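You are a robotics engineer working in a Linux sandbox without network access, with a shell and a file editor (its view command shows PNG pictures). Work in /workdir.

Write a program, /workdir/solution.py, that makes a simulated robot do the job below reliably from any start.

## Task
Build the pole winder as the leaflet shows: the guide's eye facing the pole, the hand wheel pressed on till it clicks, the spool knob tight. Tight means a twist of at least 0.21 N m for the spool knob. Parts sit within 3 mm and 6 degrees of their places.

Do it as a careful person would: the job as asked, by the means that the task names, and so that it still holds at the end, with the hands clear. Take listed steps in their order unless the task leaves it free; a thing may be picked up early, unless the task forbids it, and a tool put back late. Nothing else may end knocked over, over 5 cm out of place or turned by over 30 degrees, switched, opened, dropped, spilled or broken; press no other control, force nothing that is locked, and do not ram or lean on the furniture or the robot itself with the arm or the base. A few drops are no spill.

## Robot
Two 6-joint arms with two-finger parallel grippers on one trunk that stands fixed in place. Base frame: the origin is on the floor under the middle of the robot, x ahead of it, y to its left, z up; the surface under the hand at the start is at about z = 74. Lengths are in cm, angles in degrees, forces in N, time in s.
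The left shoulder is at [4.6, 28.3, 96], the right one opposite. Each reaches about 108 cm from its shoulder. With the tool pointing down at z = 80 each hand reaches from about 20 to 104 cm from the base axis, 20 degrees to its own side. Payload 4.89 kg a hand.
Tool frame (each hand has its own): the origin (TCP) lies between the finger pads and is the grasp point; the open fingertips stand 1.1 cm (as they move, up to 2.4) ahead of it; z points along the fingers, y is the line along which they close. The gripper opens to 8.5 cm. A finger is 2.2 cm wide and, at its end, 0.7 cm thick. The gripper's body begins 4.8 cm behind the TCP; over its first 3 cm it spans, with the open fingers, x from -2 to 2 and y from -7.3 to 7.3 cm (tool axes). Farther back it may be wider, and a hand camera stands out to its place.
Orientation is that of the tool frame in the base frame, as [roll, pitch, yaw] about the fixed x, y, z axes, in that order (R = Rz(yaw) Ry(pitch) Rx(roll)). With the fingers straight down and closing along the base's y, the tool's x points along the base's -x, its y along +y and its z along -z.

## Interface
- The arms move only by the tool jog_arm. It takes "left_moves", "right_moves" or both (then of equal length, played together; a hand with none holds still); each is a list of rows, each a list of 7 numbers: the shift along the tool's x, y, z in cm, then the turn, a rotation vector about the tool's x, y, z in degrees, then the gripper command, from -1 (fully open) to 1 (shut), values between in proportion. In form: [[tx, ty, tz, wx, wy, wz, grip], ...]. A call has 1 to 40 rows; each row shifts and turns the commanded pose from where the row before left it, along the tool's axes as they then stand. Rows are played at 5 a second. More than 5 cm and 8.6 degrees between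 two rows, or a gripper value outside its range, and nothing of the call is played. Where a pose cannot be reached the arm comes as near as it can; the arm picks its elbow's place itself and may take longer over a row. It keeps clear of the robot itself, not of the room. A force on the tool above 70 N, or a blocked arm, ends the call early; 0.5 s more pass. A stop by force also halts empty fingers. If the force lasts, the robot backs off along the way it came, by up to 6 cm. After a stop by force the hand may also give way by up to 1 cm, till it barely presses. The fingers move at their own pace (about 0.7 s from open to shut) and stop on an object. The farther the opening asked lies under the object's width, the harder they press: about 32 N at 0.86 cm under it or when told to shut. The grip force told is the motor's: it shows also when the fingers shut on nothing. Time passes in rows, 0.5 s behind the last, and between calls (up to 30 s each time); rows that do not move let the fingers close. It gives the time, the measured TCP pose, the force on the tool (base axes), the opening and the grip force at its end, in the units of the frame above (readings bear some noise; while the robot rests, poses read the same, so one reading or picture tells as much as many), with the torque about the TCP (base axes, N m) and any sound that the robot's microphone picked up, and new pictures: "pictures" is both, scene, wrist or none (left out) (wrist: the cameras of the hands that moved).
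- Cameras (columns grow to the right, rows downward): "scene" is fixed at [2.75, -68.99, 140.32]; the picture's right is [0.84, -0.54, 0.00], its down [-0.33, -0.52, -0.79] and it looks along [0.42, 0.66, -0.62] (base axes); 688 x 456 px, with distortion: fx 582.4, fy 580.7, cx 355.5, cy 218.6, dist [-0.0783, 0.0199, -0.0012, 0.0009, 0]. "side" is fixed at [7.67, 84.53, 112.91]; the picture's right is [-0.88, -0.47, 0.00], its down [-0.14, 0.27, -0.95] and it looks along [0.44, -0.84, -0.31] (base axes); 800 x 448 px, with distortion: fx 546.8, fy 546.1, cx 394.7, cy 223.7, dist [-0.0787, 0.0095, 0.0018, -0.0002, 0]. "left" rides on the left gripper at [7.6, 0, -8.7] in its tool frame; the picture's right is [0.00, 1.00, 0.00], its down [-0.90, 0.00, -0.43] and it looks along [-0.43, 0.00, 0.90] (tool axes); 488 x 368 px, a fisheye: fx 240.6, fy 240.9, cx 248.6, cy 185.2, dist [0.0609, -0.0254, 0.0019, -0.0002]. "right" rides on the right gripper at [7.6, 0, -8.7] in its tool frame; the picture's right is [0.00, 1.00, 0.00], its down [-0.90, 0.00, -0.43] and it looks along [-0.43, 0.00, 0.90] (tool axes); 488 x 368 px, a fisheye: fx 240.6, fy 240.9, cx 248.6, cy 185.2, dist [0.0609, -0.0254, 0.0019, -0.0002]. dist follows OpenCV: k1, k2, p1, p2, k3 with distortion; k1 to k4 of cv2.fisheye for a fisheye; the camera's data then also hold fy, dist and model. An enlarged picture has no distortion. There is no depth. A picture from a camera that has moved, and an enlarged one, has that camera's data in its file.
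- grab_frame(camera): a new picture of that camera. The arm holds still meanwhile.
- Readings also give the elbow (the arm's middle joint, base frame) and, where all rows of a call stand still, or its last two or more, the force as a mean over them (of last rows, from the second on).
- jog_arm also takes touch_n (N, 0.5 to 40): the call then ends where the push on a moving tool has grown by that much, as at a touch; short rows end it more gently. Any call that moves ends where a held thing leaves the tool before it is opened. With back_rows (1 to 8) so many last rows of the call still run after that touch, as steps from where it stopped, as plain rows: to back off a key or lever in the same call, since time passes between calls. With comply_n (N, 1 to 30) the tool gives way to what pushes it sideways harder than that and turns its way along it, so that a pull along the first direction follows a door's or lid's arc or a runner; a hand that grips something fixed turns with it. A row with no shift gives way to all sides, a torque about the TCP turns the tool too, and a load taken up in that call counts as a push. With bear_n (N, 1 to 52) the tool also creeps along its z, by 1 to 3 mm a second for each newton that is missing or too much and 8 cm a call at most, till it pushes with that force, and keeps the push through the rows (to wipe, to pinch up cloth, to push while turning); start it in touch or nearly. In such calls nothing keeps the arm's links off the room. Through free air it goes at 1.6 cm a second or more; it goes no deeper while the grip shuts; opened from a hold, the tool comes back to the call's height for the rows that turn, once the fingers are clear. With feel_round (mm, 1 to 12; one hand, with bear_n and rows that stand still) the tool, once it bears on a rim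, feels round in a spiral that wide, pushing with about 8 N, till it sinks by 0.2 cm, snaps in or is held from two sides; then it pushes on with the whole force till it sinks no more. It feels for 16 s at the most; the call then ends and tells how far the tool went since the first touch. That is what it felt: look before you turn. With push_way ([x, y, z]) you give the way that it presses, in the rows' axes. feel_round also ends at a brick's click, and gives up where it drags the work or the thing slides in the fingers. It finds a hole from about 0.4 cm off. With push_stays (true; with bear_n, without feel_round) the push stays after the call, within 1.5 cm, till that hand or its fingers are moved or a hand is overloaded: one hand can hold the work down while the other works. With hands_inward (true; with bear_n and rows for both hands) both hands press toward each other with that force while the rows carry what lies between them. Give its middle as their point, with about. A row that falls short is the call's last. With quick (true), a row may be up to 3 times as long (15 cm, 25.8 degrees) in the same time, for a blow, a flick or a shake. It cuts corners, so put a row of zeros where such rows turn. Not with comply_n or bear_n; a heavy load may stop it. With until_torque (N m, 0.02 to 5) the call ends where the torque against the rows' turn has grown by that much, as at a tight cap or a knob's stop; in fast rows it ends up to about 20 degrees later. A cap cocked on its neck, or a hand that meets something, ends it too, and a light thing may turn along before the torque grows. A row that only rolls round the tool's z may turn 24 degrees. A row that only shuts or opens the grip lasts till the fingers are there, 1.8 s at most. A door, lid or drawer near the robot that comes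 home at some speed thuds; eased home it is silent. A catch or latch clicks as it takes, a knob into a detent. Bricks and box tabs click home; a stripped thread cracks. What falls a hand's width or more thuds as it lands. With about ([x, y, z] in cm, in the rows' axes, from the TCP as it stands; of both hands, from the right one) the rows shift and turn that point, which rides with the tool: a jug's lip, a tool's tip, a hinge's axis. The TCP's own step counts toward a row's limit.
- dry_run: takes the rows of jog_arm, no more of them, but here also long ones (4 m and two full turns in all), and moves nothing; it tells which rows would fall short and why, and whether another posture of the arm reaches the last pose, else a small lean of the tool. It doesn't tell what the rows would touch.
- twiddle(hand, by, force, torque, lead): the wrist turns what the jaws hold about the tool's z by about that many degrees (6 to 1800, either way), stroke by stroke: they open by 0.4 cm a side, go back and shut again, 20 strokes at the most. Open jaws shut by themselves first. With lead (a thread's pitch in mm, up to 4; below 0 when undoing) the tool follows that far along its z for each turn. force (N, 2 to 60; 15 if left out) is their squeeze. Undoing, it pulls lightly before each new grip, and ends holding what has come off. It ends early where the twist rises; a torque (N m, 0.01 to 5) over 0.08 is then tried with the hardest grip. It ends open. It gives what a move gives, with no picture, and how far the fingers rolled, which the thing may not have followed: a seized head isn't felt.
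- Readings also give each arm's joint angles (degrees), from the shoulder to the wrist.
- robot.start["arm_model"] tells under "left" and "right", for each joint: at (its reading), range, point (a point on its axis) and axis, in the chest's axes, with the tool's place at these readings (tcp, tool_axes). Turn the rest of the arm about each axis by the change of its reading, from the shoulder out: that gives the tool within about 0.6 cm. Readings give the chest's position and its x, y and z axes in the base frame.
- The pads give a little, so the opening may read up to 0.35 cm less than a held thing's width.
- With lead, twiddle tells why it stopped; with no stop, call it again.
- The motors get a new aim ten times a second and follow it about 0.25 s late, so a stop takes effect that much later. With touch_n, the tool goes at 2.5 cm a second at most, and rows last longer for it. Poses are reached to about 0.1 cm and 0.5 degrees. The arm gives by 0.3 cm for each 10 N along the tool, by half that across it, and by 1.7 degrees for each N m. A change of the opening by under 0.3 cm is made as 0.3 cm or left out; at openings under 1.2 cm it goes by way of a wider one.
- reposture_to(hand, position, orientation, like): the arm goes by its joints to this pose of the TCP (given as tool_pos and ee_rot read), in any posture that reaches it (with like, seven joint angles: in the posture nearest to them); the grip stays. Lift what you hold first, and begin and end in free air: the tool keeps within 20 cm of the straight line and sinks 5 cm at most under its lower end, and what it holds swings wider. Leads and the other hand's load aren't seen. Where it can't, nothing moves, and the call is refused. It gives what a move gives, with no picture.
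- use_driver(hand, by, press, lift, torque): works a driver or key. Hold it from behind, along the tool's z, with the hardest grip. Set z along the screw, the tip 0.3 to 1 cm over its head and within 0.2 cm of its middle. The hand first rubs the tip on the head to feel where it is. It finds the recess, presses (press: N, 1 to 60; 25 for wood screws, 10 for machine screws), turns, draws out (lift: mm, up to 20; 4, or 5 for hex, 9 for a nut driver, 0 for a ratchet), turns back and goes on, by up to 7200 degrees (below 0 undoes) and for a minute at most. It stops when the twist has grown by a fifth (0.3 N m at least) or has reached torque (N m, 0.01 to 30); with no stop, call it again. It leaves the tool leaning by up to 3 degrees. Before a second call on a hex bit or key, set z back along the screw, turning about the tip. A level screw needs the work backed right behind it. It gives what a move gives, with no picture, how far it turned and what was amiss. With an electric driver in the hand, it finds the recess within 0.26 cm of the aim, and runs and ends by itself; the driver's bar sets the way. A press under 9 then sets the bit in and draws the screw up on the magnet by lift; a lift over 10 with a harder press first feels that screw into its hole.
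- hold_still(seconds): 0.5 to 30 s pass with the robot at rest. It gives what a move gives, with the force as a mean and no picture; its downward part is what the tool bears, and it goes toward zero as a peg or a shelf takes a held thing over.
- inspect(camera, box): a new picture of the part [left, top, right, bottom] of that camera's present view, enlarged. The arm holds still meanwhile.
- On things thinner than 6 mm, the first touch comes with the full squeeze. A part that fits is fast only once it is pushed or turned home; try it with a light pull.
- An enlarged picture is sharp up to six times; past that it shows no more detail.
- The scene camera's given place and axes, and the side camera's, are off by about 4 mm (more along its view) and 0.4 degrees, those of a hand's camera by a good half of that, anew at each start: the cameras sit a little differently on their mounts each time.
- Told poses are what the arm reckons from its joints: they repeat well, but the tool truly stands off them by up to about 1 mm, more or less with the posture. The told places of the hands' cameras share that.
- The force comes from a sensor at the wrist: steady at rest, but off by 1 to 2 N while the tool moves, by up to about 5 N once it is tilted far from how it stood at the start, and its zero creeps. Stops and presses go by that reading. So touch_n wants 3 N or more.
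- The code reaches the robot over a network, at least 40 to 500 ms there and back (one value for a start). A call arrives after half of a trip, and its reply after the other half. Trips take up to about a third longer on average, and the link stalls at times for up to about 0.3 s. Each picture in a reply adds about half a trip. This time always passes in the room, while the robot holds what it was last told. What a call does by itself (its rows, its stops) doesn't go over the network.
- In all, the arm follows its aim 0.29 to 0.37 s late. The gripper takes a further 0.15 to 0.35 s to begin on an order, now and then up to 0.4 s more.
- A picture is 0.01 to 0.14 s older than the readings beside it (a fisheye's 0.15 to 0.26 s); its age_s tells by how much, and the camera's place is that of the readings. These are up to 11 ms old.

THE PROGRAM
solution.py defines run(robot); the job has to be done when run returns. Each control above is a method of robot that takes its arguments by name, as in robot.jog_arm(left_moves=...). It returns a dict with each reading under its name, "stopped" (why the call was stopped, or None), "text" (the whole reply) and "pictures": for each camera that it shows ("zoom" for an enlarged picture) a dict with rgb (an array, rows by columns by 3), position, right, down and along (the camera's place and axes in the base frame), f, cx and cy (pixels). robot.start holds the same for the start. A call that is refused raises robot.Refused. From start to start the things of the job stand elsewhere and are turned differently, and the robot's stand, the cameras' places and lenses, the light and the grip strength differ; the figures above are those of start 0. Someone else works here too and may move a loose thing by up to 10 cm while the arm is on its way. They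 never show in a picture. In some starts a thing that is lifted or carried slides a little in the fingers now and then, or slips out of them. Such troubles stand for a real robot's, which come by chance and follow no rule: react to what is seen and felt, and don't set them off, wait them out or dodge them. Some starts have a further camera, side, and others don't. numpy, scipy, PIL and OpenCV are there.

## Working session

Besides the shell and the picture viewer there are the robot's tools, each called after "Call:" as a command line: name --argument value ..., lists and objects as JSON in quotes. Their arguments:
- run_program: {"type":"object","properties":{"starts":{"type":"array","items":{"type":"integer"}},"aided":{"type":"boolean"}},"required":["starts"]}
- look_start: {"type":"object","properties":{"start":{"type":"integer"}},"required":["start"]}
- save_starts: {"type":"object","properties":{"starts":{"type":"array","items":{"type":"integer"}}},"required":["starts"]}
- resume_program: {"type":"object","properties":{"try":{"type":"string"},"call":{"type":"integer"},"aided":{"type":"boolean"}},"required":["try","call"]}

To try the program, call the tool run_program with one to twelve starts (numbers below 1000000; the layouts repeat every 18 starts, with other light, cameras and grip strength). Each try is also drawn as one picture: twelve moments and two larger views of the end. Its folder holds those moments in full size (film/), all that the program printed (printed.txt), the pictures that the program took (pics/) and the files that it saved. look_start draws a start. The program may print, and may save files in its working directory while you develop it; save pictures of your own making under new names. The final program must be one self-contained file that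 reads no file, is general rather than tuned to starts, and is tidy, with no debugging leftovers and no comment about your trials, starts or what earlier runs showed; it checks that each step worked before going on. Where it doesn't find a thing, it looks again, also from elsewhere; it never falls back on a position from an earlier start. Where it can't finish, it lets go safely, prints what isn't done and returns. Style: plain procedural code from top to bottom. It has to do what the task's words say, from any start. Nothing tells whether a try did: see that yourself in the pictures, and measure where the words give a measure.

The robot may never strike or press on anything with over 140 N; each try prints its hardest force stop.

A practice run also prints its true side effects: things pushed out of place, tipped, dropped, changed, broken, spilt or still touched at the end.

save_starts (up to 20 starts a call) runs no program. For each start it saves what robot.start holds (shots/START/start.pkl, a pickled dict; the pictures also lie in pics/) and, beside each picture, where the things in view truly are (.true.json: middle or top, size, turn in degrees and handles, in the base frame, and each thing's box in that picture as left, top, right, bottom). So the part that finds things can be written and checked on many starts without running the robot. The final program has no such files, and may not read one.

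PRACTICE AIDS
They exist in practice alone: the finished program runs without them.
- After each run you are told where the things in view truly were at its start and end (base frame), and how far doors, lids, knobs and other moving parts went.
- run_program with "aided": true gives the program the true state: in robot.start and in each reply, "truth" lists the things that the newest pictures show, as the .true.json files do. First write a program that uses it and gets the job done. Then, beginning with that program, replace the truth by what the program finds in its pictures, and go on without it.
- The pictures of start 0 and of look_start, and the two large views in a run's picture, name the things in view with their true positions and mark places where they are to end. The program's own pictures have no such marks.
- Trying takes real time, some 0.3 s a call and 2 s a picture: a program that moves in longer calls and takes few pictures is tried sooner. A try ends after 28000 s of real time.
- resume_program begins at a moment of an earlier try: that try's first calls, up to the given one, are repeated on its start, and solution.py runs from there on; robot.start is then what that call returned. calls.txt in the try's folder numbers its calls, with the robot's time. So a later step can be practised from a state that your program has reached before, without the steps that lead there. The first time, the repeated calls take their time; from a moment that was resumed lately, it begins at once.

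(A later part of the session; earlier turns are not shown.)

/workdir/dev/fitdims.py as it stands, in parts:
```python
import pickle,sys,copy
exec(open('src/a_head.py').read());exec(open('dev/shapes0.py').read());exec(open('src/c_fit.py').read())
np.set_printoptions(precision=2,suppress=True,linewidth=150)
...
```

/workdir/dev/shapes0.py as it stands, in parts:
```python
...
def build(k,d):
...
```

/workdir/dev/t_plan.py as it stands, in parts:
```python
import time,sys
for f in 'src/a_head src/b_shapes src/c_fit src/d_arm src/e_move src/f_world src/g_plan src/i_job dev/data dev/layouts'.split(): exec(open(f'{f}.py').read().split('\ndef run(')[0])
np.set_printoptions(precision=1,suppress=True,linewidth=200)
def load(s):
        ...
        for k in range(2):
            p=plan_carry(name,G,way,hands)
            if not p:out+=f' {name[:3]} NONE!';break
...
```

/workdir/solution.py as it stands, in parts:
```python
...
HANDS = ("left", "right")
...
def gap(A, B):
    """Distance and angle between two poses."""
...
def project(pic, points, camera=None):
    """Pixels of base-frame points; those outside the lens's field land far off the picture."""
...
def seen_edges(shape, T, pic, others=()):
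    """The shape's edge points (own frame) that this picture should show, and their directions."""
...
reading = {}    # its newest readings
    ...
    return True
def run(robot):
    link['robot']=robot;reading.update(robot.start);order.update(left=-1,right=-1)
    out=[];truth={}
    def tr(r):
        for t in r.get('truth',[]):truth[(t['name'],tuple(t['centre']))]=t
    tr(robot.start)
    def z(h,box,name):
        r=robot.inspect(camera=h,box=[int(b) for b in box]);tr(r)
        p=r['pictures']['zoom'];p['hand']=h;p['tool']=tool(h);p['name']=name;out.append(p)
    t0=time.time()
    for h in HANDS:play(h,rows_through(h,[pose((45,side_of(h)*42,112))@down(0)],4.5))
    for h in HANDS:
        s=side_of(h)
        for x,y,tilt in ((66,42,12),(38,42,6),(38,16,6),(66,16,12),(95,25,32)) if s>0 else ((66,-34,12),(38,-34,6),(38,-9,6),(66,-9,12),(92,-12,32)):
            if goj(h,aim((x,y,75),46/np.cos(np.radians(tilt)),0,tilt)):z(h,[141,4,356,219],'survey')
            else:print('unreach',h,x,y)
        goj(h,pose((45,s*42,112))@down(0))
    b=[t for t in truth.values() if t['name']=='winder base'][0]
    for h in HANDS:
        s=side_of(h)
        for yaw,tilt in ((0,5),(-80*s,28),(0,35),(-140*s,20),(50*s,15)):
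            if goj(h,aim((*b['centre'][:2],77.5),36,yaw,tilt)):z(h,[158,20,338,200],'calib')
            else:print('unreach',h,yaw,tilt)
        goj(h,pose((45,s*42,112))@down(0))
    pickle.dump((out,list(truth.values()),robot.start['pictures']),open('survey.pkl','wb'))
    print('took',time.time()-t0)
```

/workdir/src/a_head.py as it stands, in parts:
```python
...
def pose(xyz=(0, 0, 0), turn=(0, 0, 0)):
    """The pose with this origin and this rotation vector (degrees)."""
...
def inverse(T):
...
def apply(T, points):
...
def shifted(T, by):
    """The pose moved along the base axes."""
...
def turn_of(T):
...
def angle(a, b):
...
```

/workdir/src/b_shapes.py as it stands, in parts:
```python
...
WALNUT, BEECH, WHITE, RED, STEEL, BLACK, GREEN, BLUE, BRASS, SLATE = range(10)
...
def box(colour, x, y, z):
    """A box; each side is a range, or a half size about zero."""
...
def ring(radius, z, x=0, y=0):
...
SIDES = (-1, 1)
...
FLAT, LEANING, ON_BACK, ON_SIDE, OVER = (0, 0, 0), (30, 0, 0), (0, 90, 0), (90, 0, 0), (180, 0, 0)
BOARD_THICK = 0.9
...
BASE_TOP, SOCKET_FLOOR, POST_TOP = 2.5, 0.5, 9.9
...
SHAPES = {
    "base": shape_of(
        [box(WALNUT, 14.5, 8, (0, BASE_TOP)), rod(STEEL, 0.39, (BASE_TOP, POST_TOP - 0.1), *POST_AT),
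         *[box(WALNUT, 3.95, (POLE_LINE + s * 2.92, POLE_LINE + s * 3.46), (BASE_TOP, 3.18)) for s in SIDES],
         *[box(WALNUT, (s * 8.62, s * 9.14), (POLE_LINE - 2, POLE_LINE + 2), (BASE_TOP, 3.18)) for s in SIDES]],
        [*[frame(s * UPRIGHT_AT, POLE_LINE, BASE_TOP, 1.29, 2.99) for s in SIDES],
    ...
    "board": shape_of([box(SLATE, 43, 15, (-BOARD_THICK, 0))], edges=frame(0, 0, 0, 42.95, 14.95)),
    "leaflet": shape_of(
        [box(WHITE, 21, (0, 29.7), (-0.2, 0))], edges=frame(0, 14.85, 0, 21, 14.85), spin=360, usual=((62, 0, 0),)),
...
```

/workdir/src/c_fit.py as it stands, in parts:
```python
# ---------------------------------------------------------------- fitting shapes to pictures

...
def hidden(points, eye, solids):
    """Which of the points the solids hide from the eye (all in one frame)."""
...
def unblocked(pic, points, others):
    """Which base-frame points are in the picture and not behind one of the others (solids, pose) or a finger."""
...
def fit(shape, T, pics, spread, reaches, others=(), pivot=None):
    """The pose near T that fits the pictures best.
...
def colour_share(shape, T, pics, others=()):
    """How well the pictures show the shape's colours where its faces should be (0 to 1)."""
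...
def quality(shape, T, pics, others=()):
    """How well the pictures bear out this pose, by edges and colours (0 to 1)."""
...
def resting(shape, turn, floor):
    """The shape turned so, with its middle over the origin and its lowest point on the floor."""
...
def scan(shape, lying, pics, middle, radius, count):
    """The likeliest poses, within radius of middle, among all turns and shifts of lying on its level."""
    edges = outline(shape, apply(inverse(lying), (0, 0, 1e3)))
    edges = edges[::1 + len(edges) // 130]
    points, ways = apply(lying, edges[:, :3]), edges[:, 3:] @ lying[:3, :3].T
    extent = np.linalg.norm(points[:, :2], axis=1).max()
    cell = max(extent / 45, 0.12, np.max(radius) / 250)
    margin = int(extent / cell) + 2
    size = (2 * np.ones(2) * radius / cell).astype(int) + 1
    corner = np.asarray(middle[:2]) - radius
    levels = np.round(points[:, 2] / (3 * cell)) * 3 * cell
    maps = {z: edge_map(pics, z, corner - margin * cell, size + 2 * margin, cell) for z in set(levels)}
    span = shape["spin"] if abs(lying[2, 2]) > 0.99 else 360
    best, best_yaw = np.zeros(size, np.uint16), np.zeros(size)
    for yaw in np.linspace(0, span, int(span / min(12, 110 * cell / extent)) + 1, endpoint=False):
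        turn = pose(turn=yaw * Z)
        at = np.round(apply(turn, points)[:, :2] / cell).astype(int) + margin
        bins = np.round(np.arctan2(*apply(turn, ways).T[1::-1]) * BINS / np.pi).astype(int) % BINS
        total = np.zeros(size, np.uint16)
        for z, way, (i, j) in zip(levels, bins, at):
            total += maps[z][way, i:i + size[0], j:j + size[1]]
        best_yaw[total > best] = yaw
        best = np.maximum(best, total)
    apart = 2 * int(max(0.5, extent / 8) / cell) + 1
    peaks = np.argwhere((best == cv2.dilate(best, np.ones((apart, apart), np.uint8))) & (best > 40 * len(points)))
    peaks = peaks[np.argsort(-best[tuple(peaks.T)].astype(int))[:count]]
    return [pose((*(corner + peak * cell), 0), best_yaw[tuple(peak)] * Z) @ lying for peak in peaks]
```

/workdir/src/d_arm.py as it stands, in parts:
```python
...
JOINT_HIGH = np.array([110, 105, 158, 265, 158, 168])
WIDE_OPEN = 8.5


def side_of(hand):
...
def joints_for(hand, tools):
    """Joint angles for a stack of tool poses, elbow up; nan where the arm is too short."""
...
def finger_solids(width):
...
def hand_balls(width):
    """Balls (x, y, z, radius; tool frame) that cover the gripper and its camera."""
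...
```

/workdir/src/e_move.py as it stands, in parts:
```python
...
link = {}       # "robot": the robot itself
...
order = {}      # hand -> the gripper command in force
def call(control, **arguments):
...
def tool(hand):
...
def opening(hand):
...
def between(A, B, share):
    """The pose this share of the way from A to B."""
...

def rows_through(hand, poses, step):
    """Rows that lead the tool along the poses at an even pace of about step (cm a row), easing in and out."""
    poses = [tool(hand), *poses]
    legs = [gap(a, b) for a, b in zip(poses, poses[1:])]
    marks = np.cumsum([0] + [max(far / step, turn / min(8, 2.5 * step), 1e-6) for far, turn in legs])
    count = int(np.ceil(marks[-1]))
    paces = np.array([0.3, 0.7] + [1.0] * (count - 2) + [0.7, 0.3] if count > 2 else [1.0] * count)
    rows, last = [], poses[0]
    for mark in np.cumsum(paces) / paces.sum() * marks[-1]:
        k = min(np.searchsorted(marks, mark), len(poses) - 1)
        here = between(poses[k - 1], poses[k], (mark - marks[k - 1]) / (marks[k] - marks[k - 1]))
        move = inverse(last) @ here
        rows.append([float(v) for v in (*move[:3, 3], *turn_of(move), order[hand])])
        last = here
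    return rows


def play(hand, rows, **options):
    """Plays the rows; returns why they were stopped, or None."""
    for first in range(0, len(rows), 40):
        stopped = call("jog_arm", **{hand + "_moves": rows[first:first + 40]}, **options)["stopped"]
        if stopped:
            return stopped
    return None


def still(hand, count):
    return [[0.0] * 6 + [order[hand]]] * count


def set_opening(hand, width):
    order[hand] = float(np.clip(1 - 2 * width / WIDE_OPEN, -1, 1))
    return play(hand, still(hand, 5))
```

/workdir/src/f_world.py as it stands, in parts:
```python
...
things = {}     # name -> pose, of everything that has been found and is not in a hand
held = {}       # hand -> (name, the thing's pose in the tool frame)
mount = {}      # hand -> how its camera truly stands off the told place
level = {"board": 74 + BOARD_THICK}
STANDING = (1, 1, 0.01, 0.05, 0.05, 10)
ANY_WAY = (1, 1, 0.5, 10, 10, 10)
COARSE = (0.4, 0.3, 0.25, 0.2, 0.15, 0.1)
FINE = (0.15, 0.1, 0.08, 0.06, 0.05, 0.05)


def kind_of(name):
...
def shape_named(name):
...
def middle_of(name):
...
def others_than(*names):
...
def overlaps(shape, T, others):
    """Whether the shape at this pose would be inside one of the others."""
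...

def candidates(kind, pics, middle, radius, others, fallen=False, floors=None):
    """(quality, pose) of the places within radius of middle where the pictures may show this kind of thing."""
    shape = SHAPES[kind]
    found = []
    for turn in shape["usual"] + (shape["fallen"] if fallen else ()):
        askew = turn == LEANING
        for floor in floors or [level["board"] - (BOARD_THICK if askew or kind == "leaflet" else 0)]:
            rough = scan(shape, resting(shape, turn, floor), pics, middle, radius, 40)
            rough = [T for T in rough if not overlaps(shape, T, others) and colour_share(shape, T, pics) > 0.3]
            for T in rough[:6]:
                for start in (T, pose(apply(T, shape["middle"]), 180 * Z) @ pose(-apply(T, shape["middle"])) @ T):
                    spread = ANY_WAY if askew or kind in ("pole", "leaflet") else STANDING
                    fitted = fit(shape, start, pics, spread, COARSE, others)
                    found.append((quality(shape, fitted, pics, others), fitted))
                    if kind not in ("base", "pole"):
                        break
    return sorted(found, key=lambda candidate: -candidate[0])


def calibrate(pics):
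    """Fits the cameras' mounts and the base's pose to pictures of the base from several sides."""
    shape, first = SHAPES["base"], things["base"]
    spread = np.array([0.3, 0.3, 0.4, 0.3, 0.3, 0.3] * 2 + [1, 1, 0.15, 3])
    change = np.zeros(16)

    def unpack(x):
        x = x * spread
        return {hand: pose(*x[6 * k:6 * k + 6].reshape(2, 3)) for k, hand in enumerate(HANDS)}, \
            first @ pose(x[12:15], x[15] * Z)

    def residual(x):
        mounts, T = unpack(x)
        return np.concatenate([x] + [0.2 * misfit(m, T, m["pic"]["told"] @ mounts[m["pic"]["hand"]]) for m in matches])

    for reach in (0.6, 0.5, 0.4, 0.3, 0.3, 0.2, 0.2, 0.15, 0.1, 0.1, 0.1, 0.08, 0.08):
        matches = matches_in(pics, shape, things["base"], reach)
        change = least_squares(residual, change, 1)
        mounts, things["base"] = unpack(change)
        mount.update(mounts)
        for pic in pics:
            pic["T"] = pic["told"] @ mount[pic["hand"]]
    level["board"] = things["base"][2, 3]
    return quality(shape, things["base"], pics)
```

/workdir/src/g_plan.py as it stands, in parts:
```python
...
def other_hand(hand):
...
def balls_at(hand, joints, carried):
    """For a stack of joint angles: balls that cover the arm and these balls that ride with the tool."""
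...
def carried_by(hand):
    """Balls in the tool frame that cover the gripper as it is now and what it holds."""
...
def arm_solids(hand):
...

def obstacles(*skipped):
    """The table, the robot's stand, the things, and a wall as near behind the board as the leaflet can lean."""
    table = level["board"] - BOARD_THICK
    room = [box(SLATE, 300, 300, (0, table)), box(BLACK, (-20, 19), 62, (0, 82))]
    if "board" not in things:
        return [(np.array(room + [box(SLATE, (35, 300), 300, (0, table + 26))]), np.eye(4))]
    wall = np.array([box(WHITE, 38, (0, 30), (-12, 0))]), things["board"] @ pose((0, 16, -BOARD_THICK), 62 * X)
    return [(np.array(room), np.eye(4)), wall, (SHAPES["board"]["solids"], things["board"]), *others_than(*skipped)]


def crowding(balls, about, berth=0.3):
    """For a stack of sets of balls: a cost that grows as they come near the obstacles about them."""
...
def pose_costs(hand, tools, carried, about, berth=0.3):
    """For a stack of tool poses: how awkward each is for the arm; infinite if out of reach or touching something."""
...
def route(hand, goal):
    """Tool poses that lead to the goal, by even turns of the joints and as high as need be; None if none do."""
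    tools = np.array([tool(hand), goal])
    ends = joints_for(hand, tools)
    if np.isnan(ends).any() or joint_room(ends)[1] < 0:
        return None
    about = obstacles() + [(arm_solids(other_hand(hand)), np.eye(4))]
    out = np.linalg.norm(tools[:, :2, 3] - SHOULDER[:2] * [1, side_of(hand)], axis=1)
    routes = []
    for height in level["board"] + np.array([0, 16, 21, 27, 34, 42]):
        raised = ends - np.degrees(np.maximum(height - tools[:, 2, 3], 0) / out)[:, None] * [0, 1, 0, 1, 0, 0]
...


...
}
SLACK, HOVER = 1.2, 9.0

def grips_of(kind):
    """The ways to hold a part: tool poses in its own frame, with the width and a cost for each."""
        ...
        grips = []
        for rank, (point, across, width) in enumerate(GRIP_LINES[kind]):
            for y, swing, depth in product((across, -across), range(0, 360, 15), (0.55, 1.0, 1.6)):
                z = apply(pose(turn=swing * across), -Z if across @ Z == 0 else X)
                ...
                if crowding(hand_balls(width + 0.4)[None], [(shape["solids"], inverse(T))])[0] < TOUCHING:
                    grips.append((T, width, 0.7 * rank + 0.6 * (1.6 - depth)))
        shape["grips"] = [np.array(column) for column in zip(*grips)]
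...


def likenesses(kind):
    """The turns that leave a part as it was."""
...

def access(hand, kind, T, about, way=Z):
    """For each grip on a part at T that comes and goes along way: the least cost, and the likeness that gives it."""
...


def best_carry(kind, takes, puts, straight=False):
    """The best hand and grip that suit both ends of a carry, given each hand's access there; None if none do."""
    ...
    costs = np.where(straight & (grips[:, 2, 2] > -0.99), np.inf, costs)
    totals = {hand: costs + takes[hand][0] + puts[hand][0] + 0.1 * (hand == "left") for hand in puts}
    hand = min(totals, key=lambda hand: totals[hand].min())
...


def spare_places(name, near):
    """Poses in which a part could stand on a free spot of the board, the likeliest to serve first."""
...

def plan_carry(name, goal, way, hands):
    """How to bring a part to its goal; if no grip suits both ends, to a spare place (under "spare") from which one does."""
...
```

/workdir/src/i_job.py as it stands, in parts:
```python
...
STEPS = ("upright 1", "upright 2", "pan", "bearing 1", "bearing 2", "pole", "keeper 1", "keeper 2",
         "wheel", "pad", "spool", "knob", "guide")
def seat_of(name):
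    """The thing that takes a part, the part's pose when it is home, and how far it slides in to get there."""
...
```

```bash
cd /workdir && python - <<'E'
import re
s=open('src/g_plan.py').read()
s=s.replace('''def obstacles(*skipped):
    """The table, the robot's stand, the things, and a wall as near behind the board as the leaflet can lean."""
    table = level["board"] - BOARD_THICK
    room = [box(SLATE, 300, 300, (0, table)), box(BLACK, (-20, 19), 62, (0, 82))]
    if "board" not in things:
        return [(np.array(room + [box(SLATE, (35, 300), 300, (0, table + 26))]), np.eye(4))]
    wall = np.array([box(WHITE, 38, (0, 30), (-12, 0))]), things["board"] @ pose((0, 16, -BOARD_THICK), 62 * X)
    return [(np.array(room), np.eye(4)), wall, (SHAPES["board"]["solids"], things["board"]), *others_than(*skipped)]
''','''def obstacles(hand, *skipped):
    """What this arm must not touch, as (solids, pose). The leaflet leans somewhere behind the board."""
    table = level["board"] - BOARD_THICK
    stand = np.array([box(SLATE, 300, 300, (0, table)), box(BLACK, (-20, 19), 62, (0, 82))])
    fixed = [(stand, np.eye(4)), (arm_solids(other_hand(hand)), np.eye(4))]
    if "board" not in things:
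        return fixed + [(np.array([box(SLATE, (35, 300), 300, (0, table + 27))]), np.eye(4))]
    leaflet = np.array([box(WHITE, 38, (0, 30), (-12, 0))]), things["board"] @ pose((0, 16, -BOARD_THICK), 62 * X)
    return fixed + [leaflet, (SHAPES["board"]["solids"], things["board"]), *others_than(*skipped)]
''')
s=s.replace("about = obstacles() + [(arm_solids(other_hand(hand)), np.eye(4))]","about = obstacles(hand)")
s=s.replace("(0.55, 1.0, 1.6)):","(0.25, 0.55, 1.0, 1.6)):").replace("0.7 * rank + 0.6 * (1.6 - depth)","0.7 * rank + 0.5 / depth")
a=s.index("def access(");b=s.index("def best_carry")
s=s[:a]+'''def access(hand, name, T, way=Z, lift=6.0, retreat=HOVER):
    """For each grip on a part at T: the least cost, and the likeness that gives it.

    The open hand must be free to come and go by retreat along its fingers, the shut one by lift along way.
    """
    about = obstacles(hand, name)
    grips, widths, _ = grips_of(kind_of(name))
    turns = likenesses(kind_of(name))
    tools = (T @ turns)[:, None] @ grips
    tilt = np.degrees(np.arccos(np.clip(-tools[..., 2, 2], -1, 1)))
    across = np.maximum(-side_of(hand) * (tools[..., 1, 3] - 20 * tools[..., 1, 2]), 0)
    cost = np.where(tilt < 66, (tilt / 35) ** 2 + (across / 40) ** 2, np.inf)
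    for width in set(widths):
        for back, out in ((0, 0), (2, 0), (4, 0), (retreat, 0), (0, 0.01), (0, lift / 2), (0, lift)):
            able = np.isfinite(cost) & (widths == width)
            fingers = hand_balls(width + (0.1 if out else SLACK))
            cost[able] += pose_costs(hand, shifted(tools[able] @ pose(-back * Z), out * way), fingers, about) / 2
    able = np.isfinite(cost)
    if able.any():
        sight = np.linspace((7.6, 0, -8.7, 0), (0, 0, 5, 0), 12)
        joints = joints_for(hand, shifted(tools[able], lift * way))
        cost[able] += crowding(balls_at(hand, joints, sight)[:, -12:], about).clip(max=1)
    return cost.min(0), turns[cost.argmin(0)]


'''+s[b:]
a=s.index("def plan_carry(")
s=s[:a]+'''def plan_carry(name, goal, way, depth, hands):
    """How to bring a part to its goal or, where no grip suits both ends, to a "spare" place from which one does."""
    kind, straight = kind_of(name), name == "knob"
    takes = {hand: access(hand, name, things[name]) for hand in HANDS}
    puts = {hand: access(hand, name, goal, way, depth + STAND_OFF, RETREAT) for hand in hands}
    direct = best_carry(kind, takes, puts, straight)
    if direct or not all(any(np.isfinite(cost).any() for cost, _ in ends.values()) for ends in (takes, puts)):
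        return direct
    plans = []
    for spare in islice(spare_places(name, (goal[:3, 3] + middle_of(name)) / 2), 40):
        there = {hand: access(hand, name, spare) for hand in HANDS}
        first, second = best_carry(kind, takes, there), best_carry(kind, there, puts, straight)
        if first and second:
            plans.append(dict(first, spare=spare, cost=first["cost"] + second["cost"]))
        if len(plans) == 4:
            break
    return min(plans, key=lambda plan: plan["cost"], default=None)


'''
s=s.replace("SLACK, HOVER = 1.2, 9.0","""SLACK = 1.2         # how much wider than a part the fingers open
HOVER = 9.0         # from how far back the hand looks at a part that it is about to take
STAND_OFF = 1.5     # how far a held part waits before its seat while it is looked at
RETREAT = 5.0       # how far the hand draws back from a part that it has let go""")
s=s.replace(' + 0.1 * (hand == "left")','')
open('src/g_plan.py','w').write(s)

s=open('src/e_move.py').read()
a=s.index("def rows_through")
s=s[:a]+'''def rows_through(hand, poses, step):
    """Rows that lead the tool from the first pose along the others at about step (cm a row), easing in and out."""
    legs = [gap(a, b) for a, b in zip(poses, poses[1:])]
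    marks = np.cumsum([0] + [max(far / step, turn / min(8, 4 * step), 1e-6) for far, turn in legs])
    count = int(np.ceil(marks[-1]))
    paces = np.array([0.3, 0.7] + [1.0] * (count - 2) + [0.7, 0.3] if count > 2 and step > 1 else [1.0] * count)
    rows, last = [], poses[0]
    for mark in np.cumsum(paces) / paces.sum() * marks[-1]:
        k = min(np.searchsorted(marks, mark), len(poses) - 1)
        here = between(poses[k - 1], poses[k], (mark - marks[k - 1]) / (marks[k] - marks[k - 1]))
        change = inverse(last) @ here
        rows.append([float(v) for v in (*change[:3, 3], *turn_of(change), order[hand])])
        last = here
    return rows


def still(hand, count):
    return [[0.0] * 6 + [order[hand]]] * count


def play(hand, rows, **options):
    """Plays the rows; False if they were stopped."""
    return not any(call("jog_arm", **{hand + "_moves": rows[first:first + 40]}, **options)["stopped"]
                   for first in range(0, len(rows), 40))


def move(hand, poses, step=2.0, **options):
    """Leads the tool along the poses and lets it come to rest; False if it was stopped or fell short."""
    rows = rows_through(hand, [tool(hand), *poses], step) + still(hand, 3)
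    return play(hand, rows, **options) and gap(tool(hand), poses[-1])[0] < 0.6


def order_opening(hand, width):
    order[hand] = float(np.clip(1 - 2 * width / WIDE_OPEN, -1, 1))


def set_opening(hand, width):
    order_opening(hand, width)
    play(hand, still(hand, 4))


'''
open('src/e_move.py','w').write(s)

s=open('src/f_world.py').read()
s=s.replace('''held = {}       # hand -> (name, the thing's pose in the tool frame)''','''fitted = []     # the names of the parts that are home
held = {}       # hand -> the "name" of what it holds, its "width" and its "seat", which is its pose in the tool frame''')
a=s.index("def candidates(");b=s.index("def calibrate")
s=s[:a]+'''def on_board(point, margin):
    return np.all(np.abs(apply(inverse(things["board"]), point)[:2]) < SHAPES["board"]["size"][:2] / 2 + margin)


def coverage(shape, T, pics):
    """The share of the shape that lies in the free view of the pictures."""
    return np.any([unblocked(pic, apply(T, shape["edges"][:, :3]), ()) for pic in pics], axis=0).mean()


def lyings(kind, fallen):
    """The poses, but for shifts and turns on the level, in which a kind of thing may lie, with their spreads."""
    shape, board, table = SHAPES[kind], level["board"], level["board"] - BOARD_THICK
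    if kind == "pole":
        return [(resting(shape, ON_BACK, board + up), ROLLING) for up in ((0.45, -0.2) if fallen else (0.45,))]
    if fallen and kind != "base":
        floors = (board, table, board + BASE_TOP)
        return [(resting(shape, turn, floor), ANY_WAY) for turn in shape["usual"] + shape["fallen"] for floor in floors]
    if kind == "board":
        return [(resting(shape, FLAT, table), STANDING)]
    return [(resting(shape, turn, board), STANDING) if turn == FLAT else (resting(shape, turn, table), ANY_WAY)
            for turn in shape["usual"]]


def candidates(name, pics, middle, radius, fallen=False):
    """(quality, pose) of the places within radius of middle where the pictures may show this thing, the best first."""
    shape, others = shape_named(name), others_than(name)
    found = []
    for lying, spread in lyings(kind_of(name), fallen):
        rough = [(merit, T) for merit, T in scan(shape, lying, pics, middle, radius, 150)
                 if fallen or "board" not in things or on_board(T[:3, 3], 3)]
        rough = [(merit * colour_share(shape, T, pics), T) for merit, T in rough if not overlaps(shape, T, others)]
        for _, T in sorted(rough, key=lambda candidate: -candidate[0])[:3 if fallen else 6]:
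            centre = pose(apply(T, shape["middle"]))
            for yaw in (0, 180) if name in ("base", "pole") else (0,):
                fine = fit(shape, centre @ pose(turn=yaw * Z) @ inverse(centre) @ T, pics, spread, COARSE, others)
                found.append((quality(shape, fine, pics, others) * min(1.25 * coverage(shape, fine, pics), 1), fine))
    return sorted(found, key=lambda candidate: -candidate[0])


def detect(name, pics, middle, radius, fallen=False):
    """Notes where the pictures show the thing; False if they don't."""
    found = candidates(name, pics, middle, radius, fallen) if pics else []
    if not found or found[0][0] < CONVINCING:
        return False
    note(name, found[0][1])
    return True


def note(name, T):
    """Notes a thing's pose; what is fitted to the base goes along with it."""
    if name == "base" and name in things:
        for part in fitted:
            things[part] = T @ inverse(things[name]) @ things[part]
    things[name] = T


'''+s[b:]
s=s.replace('''ANY_WAY = (1, 1, 0.5, 10, 10, 10)''','''ROLLING = (1, 1, 0.2, 0.3, 0.3, 10)
ANY_WAY = (1, 1, 0.5, 10, 10, 10)''').replace('''FINE = (0.15, 0.1, 0.08, 0.06, 0.05, 0.05)''','''FINE = (0.15, 0.1, 0.08, 0.06, 0.05, 0.05)
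CONVINCING = 0.33''')
open('src/f_world.py','w').write(s)

s=open('src/c_fit.py').read()
s=s.replace('''"""The likeliest poses, within''','''"""(merit, pose) of the likeliest poses, within''').replace('''    return [pose((*(corner + peak * cell), 0), best_yaw[tuple(peak)] * Z) @ lying for peak in peaks]''','''    return [(best[i, j], pose((*(corner + [i * cell, j * cell]), 0), best_yaw[i, j] * Z) @ lying) for i, j in peaks]''')
open('src/c_fit.py','w').write(s)
s=open('src/b_shapes.py').read()
a=s.index('    "leaflet"');b=s.index('    "rest"');s=s[:a]+s[b:]
open('src/b_shapes.py','w').write(s)
E
cat > src/h_look.py <<'E'
# ---------------------------------------------------------------- moving about and looking

def travel(hand, goal):
    """Brings the tool to the goal round everything known; False if it didn't get there."""
    poses = route(hand, goal)
    return poses is not None and move(hand, list(poses), 4.5)


def park(hand):
    goal = pose((42, 50 * side_of(hand), 112), 180 * Y)
    if gap(tool(hand), goal)[0] > 2 and not travel(hand, goal):
        move(hand, [shifted(tool(hand), 8 * Z)], touch_n=15)
        travel(hand, goal)


def camera_pose(pic):
    u, _, v = np.linalg.svd(np.column_stack([pic["right"], pic["down"], pic["along"]]))
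    T = pose(pic["position"])
    T[:3, :3] = u @ v
    return T


def picture(hand, points):
    """An enlarged picture, from where the hand's camera is, that takes in these points."""
    lens = link["robot"].start["pictures"][hand]
    v = apply(inverse(tool(hand) @ CAMERA), points)
    aside = np.linalg.norm(v[:, :2], axis=1, keepdims=True) + 1e-9
    off = np.arctan2(aside, v[:, 2:])
    pixels = [lens["cx"], lens["cy"]] + lens["f"] * off * (1 + lens["dist"][0] * off ** 2) * v[:, :2] / aside
    size = np.array(lens["rgb"].shape[1::-1]) - 1
    low, high = np.clip([pixels.min(0), pixels.max(0)], 0, size)
    half = np.clip((high - low).max() / 2 + 5, 42, 140)
    middle = np.clip((low + high) / 2, half, size - half)
    pic = call("inspect", camera=hand, box=[int(p) for p in (*(middle - half), *(middle + half))])["pictures"]["zoom"]
    pic.update(hand=hand, told=camera_pose(pic), fingers=[(finger_solids(opening(h)), tool(h)) for h in HANDS])
    pic["T"] = pic["told"] @ mount[hand]
    return pic


def around(point, radius):
    """Points of a level ring about the point."""
    return point + radius * ring(0.2, 0)[:, :3] / 0.2


def points_of(name, T, margin=0.0):
    """Points that span a thing at this pose, with a margin."""
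    shape = shape_named(name)
    points = apply(T, shape["skin"][::1 + len(shape["skin"]) // 40, :3])
    corners = apply(T, shape["middle"] + (shape["size"] / 2 + margin) * list(product(SIDES, repeat=3)))
    return np.vstack([points, corners]) if margin else points


def look(hand, points, far, earlier=(), subject=(), skipped=()):
    """Pictures (one or none) of the points from far off, from a side that shows the subject and is new."""
    middle = (points.min(0) + points.max(0)) / 2
    screens = [(finger_solids(opening(other_hand(hand))), tool(other_hand(hand))), *others_than(*skipped)]
    tools, costs = [], []
    for tilt, azimuth in [(0, 0), *product((18, 36, 52), range(0, 360, 30))]:
        view = pose(middle, azimuth * Z) @ pose(turn=(180 - tilt) * Y) @ pose(-far * Z)
        unseen = np.any([hidden(apply(inverse(T), subject), apply(inverse(T), view[:3, 3]), solids)
                         for solids, T in screens], axis=0).mean() if len(subject) else 0
        alike = [np.exp(-(angle(pic["T"][:3, 3] - middle, -view[:3, 2]) / 40) ** 2) for pic in earlier]
        for roll in range(0, 360, 45):
            tools.append(view @ pose(turn=roll * Z) @ pose(turn=8 * Y) @ pose(-CAMERA[:3, 3]))
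            costs.append(4 * unseen + 3 * sum(alike) + (tilt / 60) ** 2 + gap(tool(hand), tools[-1])[1] / 300)
    costs = costs + pose_costs(hand, np.array(tools), carried_by(hand), obstacles(hand), 3.0)
    for k in np.argsort(costs)[:8]:
        if np.isfinite(costs[k]) and travel(hand, tools[k]):
            return [picture(hand, points)]
    return []


def look_over(spot, radius, far, earlier=()):
    """Pictures (one or none) of the table about a spot, by the nearer hand that is free."""
    for hand in sorted(set(HANDS) - set(held), key=lambda hand: -side_of(hand) * spot[1]):
        if other_hand(hand) not in held:
            park(other_hand(hand))
        pics = look(hand, around(spot, radius), far, earlier)
        if pics:
            return pics
    return []


def board_spots():
    return apply(things["board"], [(x, 0, 2) for x in (-32, -11, 11, 32)])


def find_base_and_board():
    """Looks about for the base and the board, and calibrates both hand cameras on the base."""
    pics = []
    for spot in ((56, 14), (56, -14), (86, 14), (86, -14), (45, 42), (45, -42), (85, 45), (85, -45)):
        pics += look_over(np.array([*spot, level["board"]]), 23, 50)
        if detect("base", pics, (65, 0), np.array([50, 65])):
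            break
    else:
        return None
    for x, y in ((28, 0), (-28, 0), (36, 12), (-36, 12), (36, -12), (-36, -12)):
        pics += look_over(apply(things["base"], (x, y, 0)), 23, 50)
        if x < 0 and detect("board", pics, middle_of("base"), 30):
            break
    else:
        return None
    if things["board"][:2, 1] @ things["board"][:2, 3] < 0:
        things["board"] = things["board"] @ pose(turn=180 * Z)
    close = []
    for hand in HANDS:
        park(other_hand(hand))
        own = []
        for _ in range(4):
            own += look(hand, around(apply(things["base"], BASE_TOP * Z), 14.5), 36, own)
        close += own
    calibrate(close)
    for pic in pics:
        pic["T"] = pic["told"] @ mount[pic["hand"]]
    things["board"][2, 3] = level["board"]
    things["board"] = fit(SHAPES["board"], things["board"], pics, STANDING, COARSE)
    return pics + close


def survey():
    """Finds the base, the board and the loose parts; False without base and board."""
    pics = find_base_and_board()
    if pics is None:
        return False
    wanted = ("pole", "upright 1", "upright 2", "spool", "wheel", "keeper 1", "keeper 2", "pan", "bearing 1",
              "bearing 2", "pad", "knob", "guide")
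    views = [[] for _ in board_spots()]
    for again in range(3):
        for spot, earlier in zip(board_spots(), views):
            earlier += look_over(spot, 19, 40, earlier)
        for name in wanted:
            if name not in things:
                detect(name, pics + sum(views, []), middle_of("board"), 52, fallen=again == 2)
            if name == "pole" and name in things and "rest" not in things:
                x, y, _ = things["pole"][:3, 2]
                things["rest"] = pose((*things["pole"][:2, 3], level["board"]), np.degrees(np.arctan2(y, x)) * Z)
        if all(name in things for name in wanted):
            break
    return True


def search(name, near):
    """Looks for a thing that is not where it was: near that place, then all over the board."""
    if name != "base":
        things.pop(name, None)
    pics = []
    for _ in range(2):
        pics += look_over(near, 16, 36, pics)
    if detect(name, pics, near, 20) or detect(name, pics, near, 20, fallen=True):
        return True
    for y in (0, 9, -9):
        for spot in sorted(board_spots() + y * things["board"][:3, 1], key=lambda spot: np.linalg.norm(spot - near)):
            pics += look_over(spot, 21, 44, pics[-1:] if y else ())
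        if detect(name, pics, middle_of("board"), 58) or detect(name, pics, middle_of("board"), 58, fallen=True):
            return True
    return False


E
cat >> src/d_arm.py <<'E'
E
python - <<'E'
s=open('/workdir/src/d_arm.py').read()
s=s.replace("WIDE_OPEN = 8.5\n","WIDE_OPEN = 8.5\nCAMERA = pose((7.6, 0, -8.7), -25.5 * Y) @ pose(turn=90 * Z)    # in the tool frame\n")
open('/workdir/src/d_arm.py','w').write(s)
for f in 'src/a_head src/b_shapes src/d_arm'.split(): exec(open(f'/workdir/{f}.py').read())
print(CAMERA.round(3))
import pickle
st=pickle.load(open('/workdir/shots/0/start.pkl','rb'));print({k:v for k,v in st['pictures']['left'].items() if k!='rgb'})
E
```

```text
[[ 0.    -0.903 -0.431  7.6  ]
 [ 1.     0.     0.     0.   ]
 [ 0.    -0.431  0.903 -8.7  ]
 [ 0.     0.     0.     1.   ]]
{'position': array([ 60.14,  22.11, 113.49]), 'right': array([-0.0035,  1.    , -0.0012]), 'down': array([0.903 , 0.0037, 0.4297]), 'along': array([ 4.297e-01,  4.000e-04, -9.030e-01]), 'f': 240.6, 'cx': 248.6, 'cy': 185.2, 'fy': 240.9, 'dist': array([ 0.0609, -0.0254,  0.0019, -0.0002]), 'model': 'fisheye', 'age_s': 0.2}
```

```bash
cd /workdir && cat > src/i_hands.py <<'E'
# ---------------------------------------------------------------- taking and placing parts

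IN_FINGERS = (0.5, 0.1, 0.5, 0.07, 8, 0.07)


def nearest_likeness(name, T, to):
    return min(T @ likenesses(kind_of(name)), key=lambda like: gap(like, to)[1])


def refit(name, pics, spread, screens=()):
    """Brings a thing's pose up to date; False if the pictures don't show it near where it was."""
    shape, others = shape_named(name), others_than(name) + list(screens)
    T = fit(shape, things[name], pics, spread, COARSE + FINE, others)
    if quality(shape, T, pics, others) < CONVINCING:
        return False
    note(name, T)
    return True


def register(pics, name, screens):
    """Shifts each picture's camera so that it sees this thing just where it is noted."""
    for pic in pics:
        seen = fit(shape_named(name), things[name], [pic], (0.1,) * 3 + (0.01,) * 3, FINE, others_than(name) + screens)
        pic["T"] = things[name] @ inverse(seen) @ pic["T"]


def last_look(hand, name):
    """Checks from where the hand is that a part lies where it is noted, and notes it more exactly."""
    was = things[name]
    pics = [picture(hand, points_of(name, was, 1.0))]
    lies_level = np.abs(was[2, :3]).max() > 0.998
    spread = ROLLING if name == "pole" else STANDING if lies_level else (0.3, 0.3, 0.1, 4, 4, 10)
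    shape, others = shape_named(name), others_than(name)
    lying = shifted(was, middle_of(name) * [-1, -1, 0])
    starts = [was] + [T for _, T in scan(shape, lying, pics, middle_of(name), 1.5, 2)]
    fits = [fit(shape, T, pics, spread, COARSE + FINE, others) for T in starts]
    merits = [quality(shape, T, pics, others) for T in fits]
    things[name] = nearest_likeness(name, fits[np.argmax(merits + 0.03 * np.eye(len(fits))[0])], was)
    return max(merits) > CONVINCING


def holds(hand, width):
    return -0.6 < opening(hand) - width < 0.35 and reading[hand + "_gripper_force"] > 5


def let_go(hand, width):
    """Opens the fingers a little and draws the hand back along them."""
    held.pop(hand, None)
    set_opening(hand, width + SLACK)
    move(hand, [tool(hand) @ pose(-RETREAT * Z)], 1.5)


def close_on(hand, grasp, width):
    """Leads the open hand in along its fingers and shuts it; False, and back out, if it doesn't hold that width."""
    if move(hand, [grasp @ pose(-4 * Z)], 2.0, touch_n=10) and move(hand, [grasp], 0.4, touch_n=7):
        set_opening(hand, 0)
        if holds(hand, width):
            return True
    let_go(hand, width)
    return False


def take(name, plan):
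    """Picks a part up as planned; False if it isn't where it was noted or doesn't stay in the fingers."""
    hand, width, grip = plan["hand"], plan["width"], plan["take"] @ plan["grip"]
    was = things[name]
    order_opening(hand, width + SLACK)
    if not travel(hand, was @ grip @ pose(-HOVER * Z)):
        return False
    if not last_look(hand, name):
        search(name, apply(was, shape_named(name)["middle"]))
        return False
    grasp = things[name] @ grip
    if np.isinf(pose_costs(hand, grasp[None], hand_balls(width + SLACK), obstacles(hand, name))[0]):
        return False
    if not close_on(hand, grasp, width):
        return False
    held[hand] = dict(name=name, width=width, seat=inverse(plan["grip"]))
    del things[name]
    move(hand, [shifted(grasp, 1.0 * Z), shifted(grasp, 6.0 * Z)], 1.5)
    return True


def in_hand(hand):
    return tool(hand) @ held[hand]["seat"]


def has_lost(hand):
    """Whether the held part has left the fingers; if so, looks where it went."""
    if holds(hand, held[hand]["width"]):
        return False
    name, below = held[hand]["name"], np.array([*tool(hand)[:2, 3], level["board"]])
    del held[hand]
    set_opening(hand, WIDE_OPEN)
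    search(name, below)
    return True


def sight(hand, support, pics):
    """Brings the support's pose and the held part's seat in the fingers up to date; False if the base has gone."""
    shape = shape_named(held[hand]["name"])
    screens = [(shape["solids"], in_hand(hand))]
    if support != "board":
        if not refit("base", pics, STANDING, screens):
            return False
        if support != "base":
            refit(support, pics, (0.15, 0.15, 0.01, 0.05, 0.05, 0.5), screens)
        register(pics, support, screens)
    seen = fit(shape, in_hand(hand), pics, IN_FINGERS, COARSE + FINE, others_than(), tool(hand))
    held[hand]["seat"] = inverse(tool(hand)) @ seen
    return True


def slide_in(hand, goal, way, depth):
    """Leads the held part in along way, feeling for the fit where it bears on a rim; False if it won't go home."""
    def at(out):
        return shifted(goal, out * way) @ inverse(held[hand]["seat"])

    def left_to_go():
        return (in_hand(hand) - goal)[:3, 3] @ way

    move(hand, [at(depth + STAND_OFF / 2), at(depth + 0.35)], 0.6, touch_n=10)
    for _ in range(3):
        out = left_to_go()
        stops = [tool(hand), at(max(out - 0.8, 0.3)), at(0.3), at(-0.3)] if out > 0.3 else [tool(hand), at(-0.3)]
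        rows = [row for a, b, step in zip(stops, stops[1:], (0.12, 0.4, 0.12)) for row in rows_through(hand, [a, b], step)]
        play(hand, rows + still(hand, 2), touch_n=8)
        if left_to_go() < 0.2 or not holds(hand, held[hand]["width"]):
            break
        out = left_to_go()
        play(hand, still(hand, 5), bear_n=12, feel_round=3, push_way=[float(v) for v in -way @ tool(hand)[:3, :3]])
        if left_to_go() > out - 0.15:
            break
        goal = shifted(in_hand(hand), -left_to_go() * way)
    return left_to_go() < 0.2


def unload(hand, way):
    """Draws back along way until the tool hardly presses."""
    for _ in range(3):
        push = np.array(reading[hand + "_wrist_force"]) @ way
        if push > 5:
            move(hand, [shifted(tool(hand), 0.025 * (push - 2) * way)], 0.15)


def put(hand, support, seat, depth):
    """Puts the held part at this pose in the support's frame, lets go and looks whether it is there."""
    name, width, helper = held[hand]["name"], held[hand]["width"], other_hand(hand)

    def goal():
        return things[support] @ seat

    def way():
        return things[support][:3, 2]

    def site():
        return np.vstack([points_of(name, goal(), 1.5), points_of(name, shifted(goal(), (depth + STAND_OFF) * way()), 1)])

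    def waiting():
        return shifted(goal(), (depth + STAND_OFF) * way())

    arrived = travel(hand, waiting() @ inverse(held[hand]["seat"]))
    if has_lost(hand) or not arrived:
        return False
    pics = [picture(hand, site())]
    pics += look(helper, site(), 30, pics, points_of(name, in_hand(hand)))
    for attempt in range(3):
        if attempt:
            move(hand, [waiting() @ inverse(held[hand]["seat"])], 0.8)
            pics = [picture(pic["hand"], site()) for pic in pics]
        if has_lost(hand):
            return False
        if not sight(hand, support, pics):
            return False
        if slide_in(hand, goal(), way(), depth):
            break
    else:
        return False
    unload(hand, way())
    let_go(hand, width)
    things[name] = goal()
    pics = [picture(pic["hand"], points_of(name, goal(), 2.0)) for pic in pics]
    if support != "board":
        register(pics, support, [])
    if not refit(name, pics, (0.3, 0.3, 0.3, 3, 3, 3)):
        return False
    off, turn = gap(things[name], goal())
    return off < 0.3 and turn < 5


E
python - <<'E'
s=open('/workdir/src/i_job.py').read()
s+='''def fit_part(name):
    """Brings one part to its place in the winder; False if it can't."""
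    for _ in range(6):
        if name not in things and not search(name, middle_of("base")):
            return False
        for hand in HANDS:
            park(hand)
        support, goal, depth = seat_of(name)
        way = things[support][:3, 2]
        hands = HANDS if name != "wheel" else ["left" if np.cross(goal[:3, 3], way)[2] > 0 else "right"]
        plan = plan_carry(name, goal, way, depth, hands)
        if plan is None:
            return False
        if not take(name, plan):
            continue
        if "spare" in plan:
            put(plan["hand"], "board", inverse(things["board"]) @ plan["spare"] @ plan["put"], 1.0)
        elif put(plan["hand"], support, inverse(things[support]) @ goal @ plan["put"], depth):
            things[name] = things[name] @ inverse(plan["put"])
            fitted.append(name)
            return True
        if held:
            return False
    return False


def run(robot):
    link["robot"] = robot
    reading.update(robot.start)
    for hand in HANDS:
        order[hand], mount[hand] = -1.0, np.eye(4)
        move(hand, [shifted(tool(hand), max(110 - tool(hand)[2, 3], 0) * Z)], 4.0)
    if survey():
        for name in STEPS:
            if not fit_part(name):
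                break
    for hand in HANDS:
        park(hand)
    missing = [name for name in STEPS if name not in fitted]
    print("Not done: " + ", ".join(missing) if missing else "The pole winder is built.")
'''
open('/workdir/src/j_job.py','w').write(s)
E
rm src/i_job.py; sed -i 's#src/i_job#src/j_job#; s/plan_carry(name,G,way,hands)/plan_carry(name,G,way,depth,hands)/' dev/t_plan.py
cat > dev/hook.py <<'E'


# ================= dev hook
import pickle as _pk, time as _time, os as _os, traceback as _tb
np.set_printoptions(precision=2,suppress=True,linewidth=200)
_D=dict(n=0,truth={},depth=0,img=0)
_LOG=open('log.txt','w')
def log(*a):
    print('%3d %5.0f'%(_D['n'],reading.get('time',0)),*a,file=_LOG,flush=True)
_call=call
def call(control,**k):
    r=_call(control,**k);_D['n']+=1
    for t in r.get('truth',[]):_D['truth'][(t['name'],tuple(t['centre']))]=t
    if control!='inspect':
        h='left' if 'left_moves' in k or k.get('hand')=='left' else 'right'
        opt={a:b for a,b in k.items() if not a.endswith('_moves') and a!='push_way'}
        F=np.array(r[h+'_wrist_force'])
        extra=[x for x in r if not x.startswith(('left_','right_','chest')) and x not in('time','stopped','text','pictures','truth')]
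        if r['stopped'] or extra or np.linalg.norm(F)>6 or 'bear_n' in k or control!='jog_arm':
            log('   .',h[0],control if control!='jog_arm' else '',opt,'pos',np.array(r[h+'_tool_pos']),'F',F.round(0),'w',r[h+'_width'],r['stopped'] or '',{x:r[x] for x in extra} or '')
        if control!='jog_arm' or 'bear_n' in k:print(_D['n'],r['text'],file=open('texts.txt','a'))
    return r
def draw(tag,pics,items):
    for j,p in enumerate(pics):
        im=np.ascontiguousarray(p['rgb'][...,::-1]).copy()
        for (sh,T,oth),col in zip(items,[(0,255,0),(255,0,255),(0,255,255)]):
            pts,_=seen_edges(sh,T,p,oth)
            if len(pts):
                for u in project(p,apply(T,pts)):cv2.circle(im,(int(u[0]*8),int(u[1]*8)),7,col,-1,cv2.LINE_AA,3)
        _os.makedirs('dbg',exist_ok=True);cv2.imwrite('dbg/%03d_%s_%d.jpg'%(_D['n'],tag.replace(' ',''),j),im,[1,92])
def d6(A,B):
    D=inverse(A)@B;return np.r_[D[:3,3],turn_of(D)]
def lean(pics):return [{k:v for k,v in p.items() if k not in('slopes','soft','edges')} for p in pics]
def keep(tag,*x):
    _os.makedirs('dbg',exist_ok=True);_pk.dump((dict(things=dict(things),fitted=list(fitted),held={h:dict(v) for h,v in held.items()},mount=dict(mount),level=dict(level),order=dict(order),reading={k:v for k,v in reading.items() if k not in('pictures','truth')}),*x),open('dbg/%03d_%s.pkl'%(_D['n'],tag.replace(' ','')),'wb'))
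_picture=picture
def picture(hand,points):
    p=_picture(hand,points);_D['last']=p;return p
_detect=detect
def detect(name,pics,middle,radius,fallen=False):
    t=_time.process_time();c=candidates(name,pics,middle,radius,fallen) if pics else []
    ok=bool(c) and c[0][0]>=CONVINCING
    if c:
        m=apply(c[0][1],shape_named(name)['middle']);rival=[q for q,T in c if np.linalg.norm(apply(T,shape_named(name)['middle'])-m)>2]
        log('detect',name,'q %.2f/%.2f'%(c[0][0],rival[0] if rival else 0),m.round(1),'tilt %.0f'%angle(c[0][1][:3,2],Z),'fallen' if fallen else '','%.0fs'%(_time.process_time()-t))
    else:log('detect',name,'nothing')
    if name=='guide' or (not ok and name not in('base','board')):keep('detect'+name,lean(pics))
    if ok:note(name,c[0][1])
    return ok
_calibrate=calibrate
def calibrate(pics):
    q=_calibrate(pics);log('calibrate %.2f'%q,len(pics),level['board'].round(2),*[d6(np.eye(4),mount[h]) for h in HANDS]);return q
_last_look=last_look
def last_look(hand,name):
    was=things[name];ok=_last_look(hand,name);p=[_D['last']];sh=shape_named(name)
    log('  last_look',ok,'q %.2f'%quality(sh,things[name],p,others_than(name)),d6(was,things[name]));draw('look'+name,p,[(sh,things[name],others_than(name))]);return ok
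_refit=refit
def refit(name,pics,spread,screens=()):
    was=things[name];sh=shape_named(name);o=others_than(name)+list(screens)
    if not screens:keep('refit'+name,lean(pics))
    ok=_refit(name,pics,spread,screens)
    log('  refit',name,ok,'q %.2f'%quality(sh,things[name],pics,o),d6(was,things[name]))
    if not screens:draw('placed'+name,pics,[(sh,things[name],o)])
    return ok
_sight=sight
def sight(hand,support,pics,*a,**k):
    was=held[hand]['seat'];name=held[hand]['name'];sh=shape_named(name);keep('sight'+name,hand,support,lean(pics));c=[p['T'] for p in pics]
    ok=_sight(hand,support,pics,*a,**k);D=held[hand]['seat']@inverse(was)
    log('  sight',ok,'q %.2f'%quality(sh,in_hand(hand),pics,others_than()),'slip',np.r_[D[:3,3],turn_of(D)],'reg',*[p['T'][:3,3]-x[:3,3] for p,x in zip(pics,c)],'w',opening(hand))
    draw('sight'+name,pics,[(sh,in_hand(hand),others_than()),(shape_named(support),things[support],others_than(support)+[(sh['solids'],in_hand(hand))])]);return ok
_slide_in=slide_in
def slide_in(hand,goal,way,*a,**k):
    ok=_slide_in(hand,goal,way,*a,**k);log('  slide_in',ok,d6(goal,in_hand(hand)) if hand in held else '');return ok
_plan_carry=plan_carry
def plan_carry(name,*a):
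    t=_time.process_time();p=_plan_carry(name,*a)
    log('PLAN',name,p and (p['hand'],'w',float(p['width']),'cost %.1f'%p['cost'],'tilt %.0f'%angle((things[name]@p['take']@p['grip'])[:3,2],-Z),'SPARE' if 'spare' in p else ''),'%.0fs'%(_time.process_time()-t));return p
_travel=travel
def travel(hand,goal):
    ok=_travel(hand,goal)
    if not ok:log('  travel failed',hand,goal[:3,3],gap(tool(hand),goal))
    return ok
_close_on=close_on
def close_on(hand,grasp,width,*a):
    ok=_close_on(hand,grasp,width,*a);log('  close_on',ok,'w',opening(hand),reading[hand+'_gripper_force'],d6(grasp,tool(hand)));return ok
_search=search
def search(name,near):
    log('SEARCH',name,near);return _search(name,near)
_fit_part=fit_part
def fit_part(name):
    if name in fitted:return True
    if name==STOP_AT:return False
    call('hold_still',seconds=0.5) if 0 else None
    keep('step'+name);ok=_fit_part(name);log('DONE' if ok else 'FAILED',name);return ok
_survey=survey
def survey():
    if not RESUME:return _survey()
    return True
_run=run
def run(robot):
    try:
        if RESUME:
            st=_pk.loads(__import__('base64').b64decode(RESUME));_D['n']=st['n']
            things.update(st['things']);fitted.extend(st['fitted']);held.update(st['held']);mount.update(st['mount']);level.update(st['level']);order.update(st['order'])
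            link['robot']=robot;reading.update(st['reading']);call('hold_still',seconds=.5)
            robot.start.setdefault('pictures',{}).update(st['lens'])
            build()
        else:_run(robot)
    except Exception:
        log(_tb.format_exc());print(_tb.format_exc()[-600:])
E
cat > dev/build.py <<'E'
import sys,glob,pickle,base64,re
# usage: build.py final | dev [stop_at] [state.pkl]
src=''.join(open(f).read() for f in sorted(glob.glob('src/*.py')))
if sys.argv[1]=='final':open('solution.py','w').write(src);sys.exit()
stop=sys.argv[2] if len(sys.argv)>2 else '';res=''
if len(sys.argv)>3:
    st=pickle.load(open(sys.argv[3],'rb'))[0];st['n']=int(sys.argv[3].split('/')[-1][:3])
    st['lens']={h:dict(p,rgb=p['rgb']*0) for h,p in pickle.load(open('shots/0/start.pkl','rb'))['pictures'].items() if h in('left','right')}
    import numpy as np
    for p in st['lens'].values():p['rgb']=np.zeros((368,488,0),np.uint8)
    res=base64.b64encode(pickle.dumps(st)).decode();print('resume at call',st['n'])
open('solution.py','w').write(src+f'\nSTOP_AT={stop!r}\nRESUME={res!r}\n'+open('dev/hook.py').read())
E
python - <<'E'
s=open('/workdir/src/j_job.py').read()
a=s.index('def run(robot)')
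s=s[:a]+'''def build():
    for name in STEPS:
        if not fit_part(name):
            break
    for hand in HANDS:
        park(hand)


def run(robot):
    link["robot"] = robot
    reading.update(robot.start)
    for hand in HANDS:
        order[hand], mount[hand] = -1.0, np.eye(4)
        move(hand, [shifted(tool(hand), max(110 - tool(hand)[2, 3], 0) * Z)], 4.0)
    if survey():
        build()
    missing = [name for name in STEPS if name not in fitted]
    print("Not done: " + ", ".join(missing) if missing else "The pole winder is built.")
'''
open('/workdir/src/j_job.py','w').write(s)
E
python dev/build.py dev wheel && python -c "exec(open('solution.py').read())" && rm log.txt
```

```text
(no output)
```

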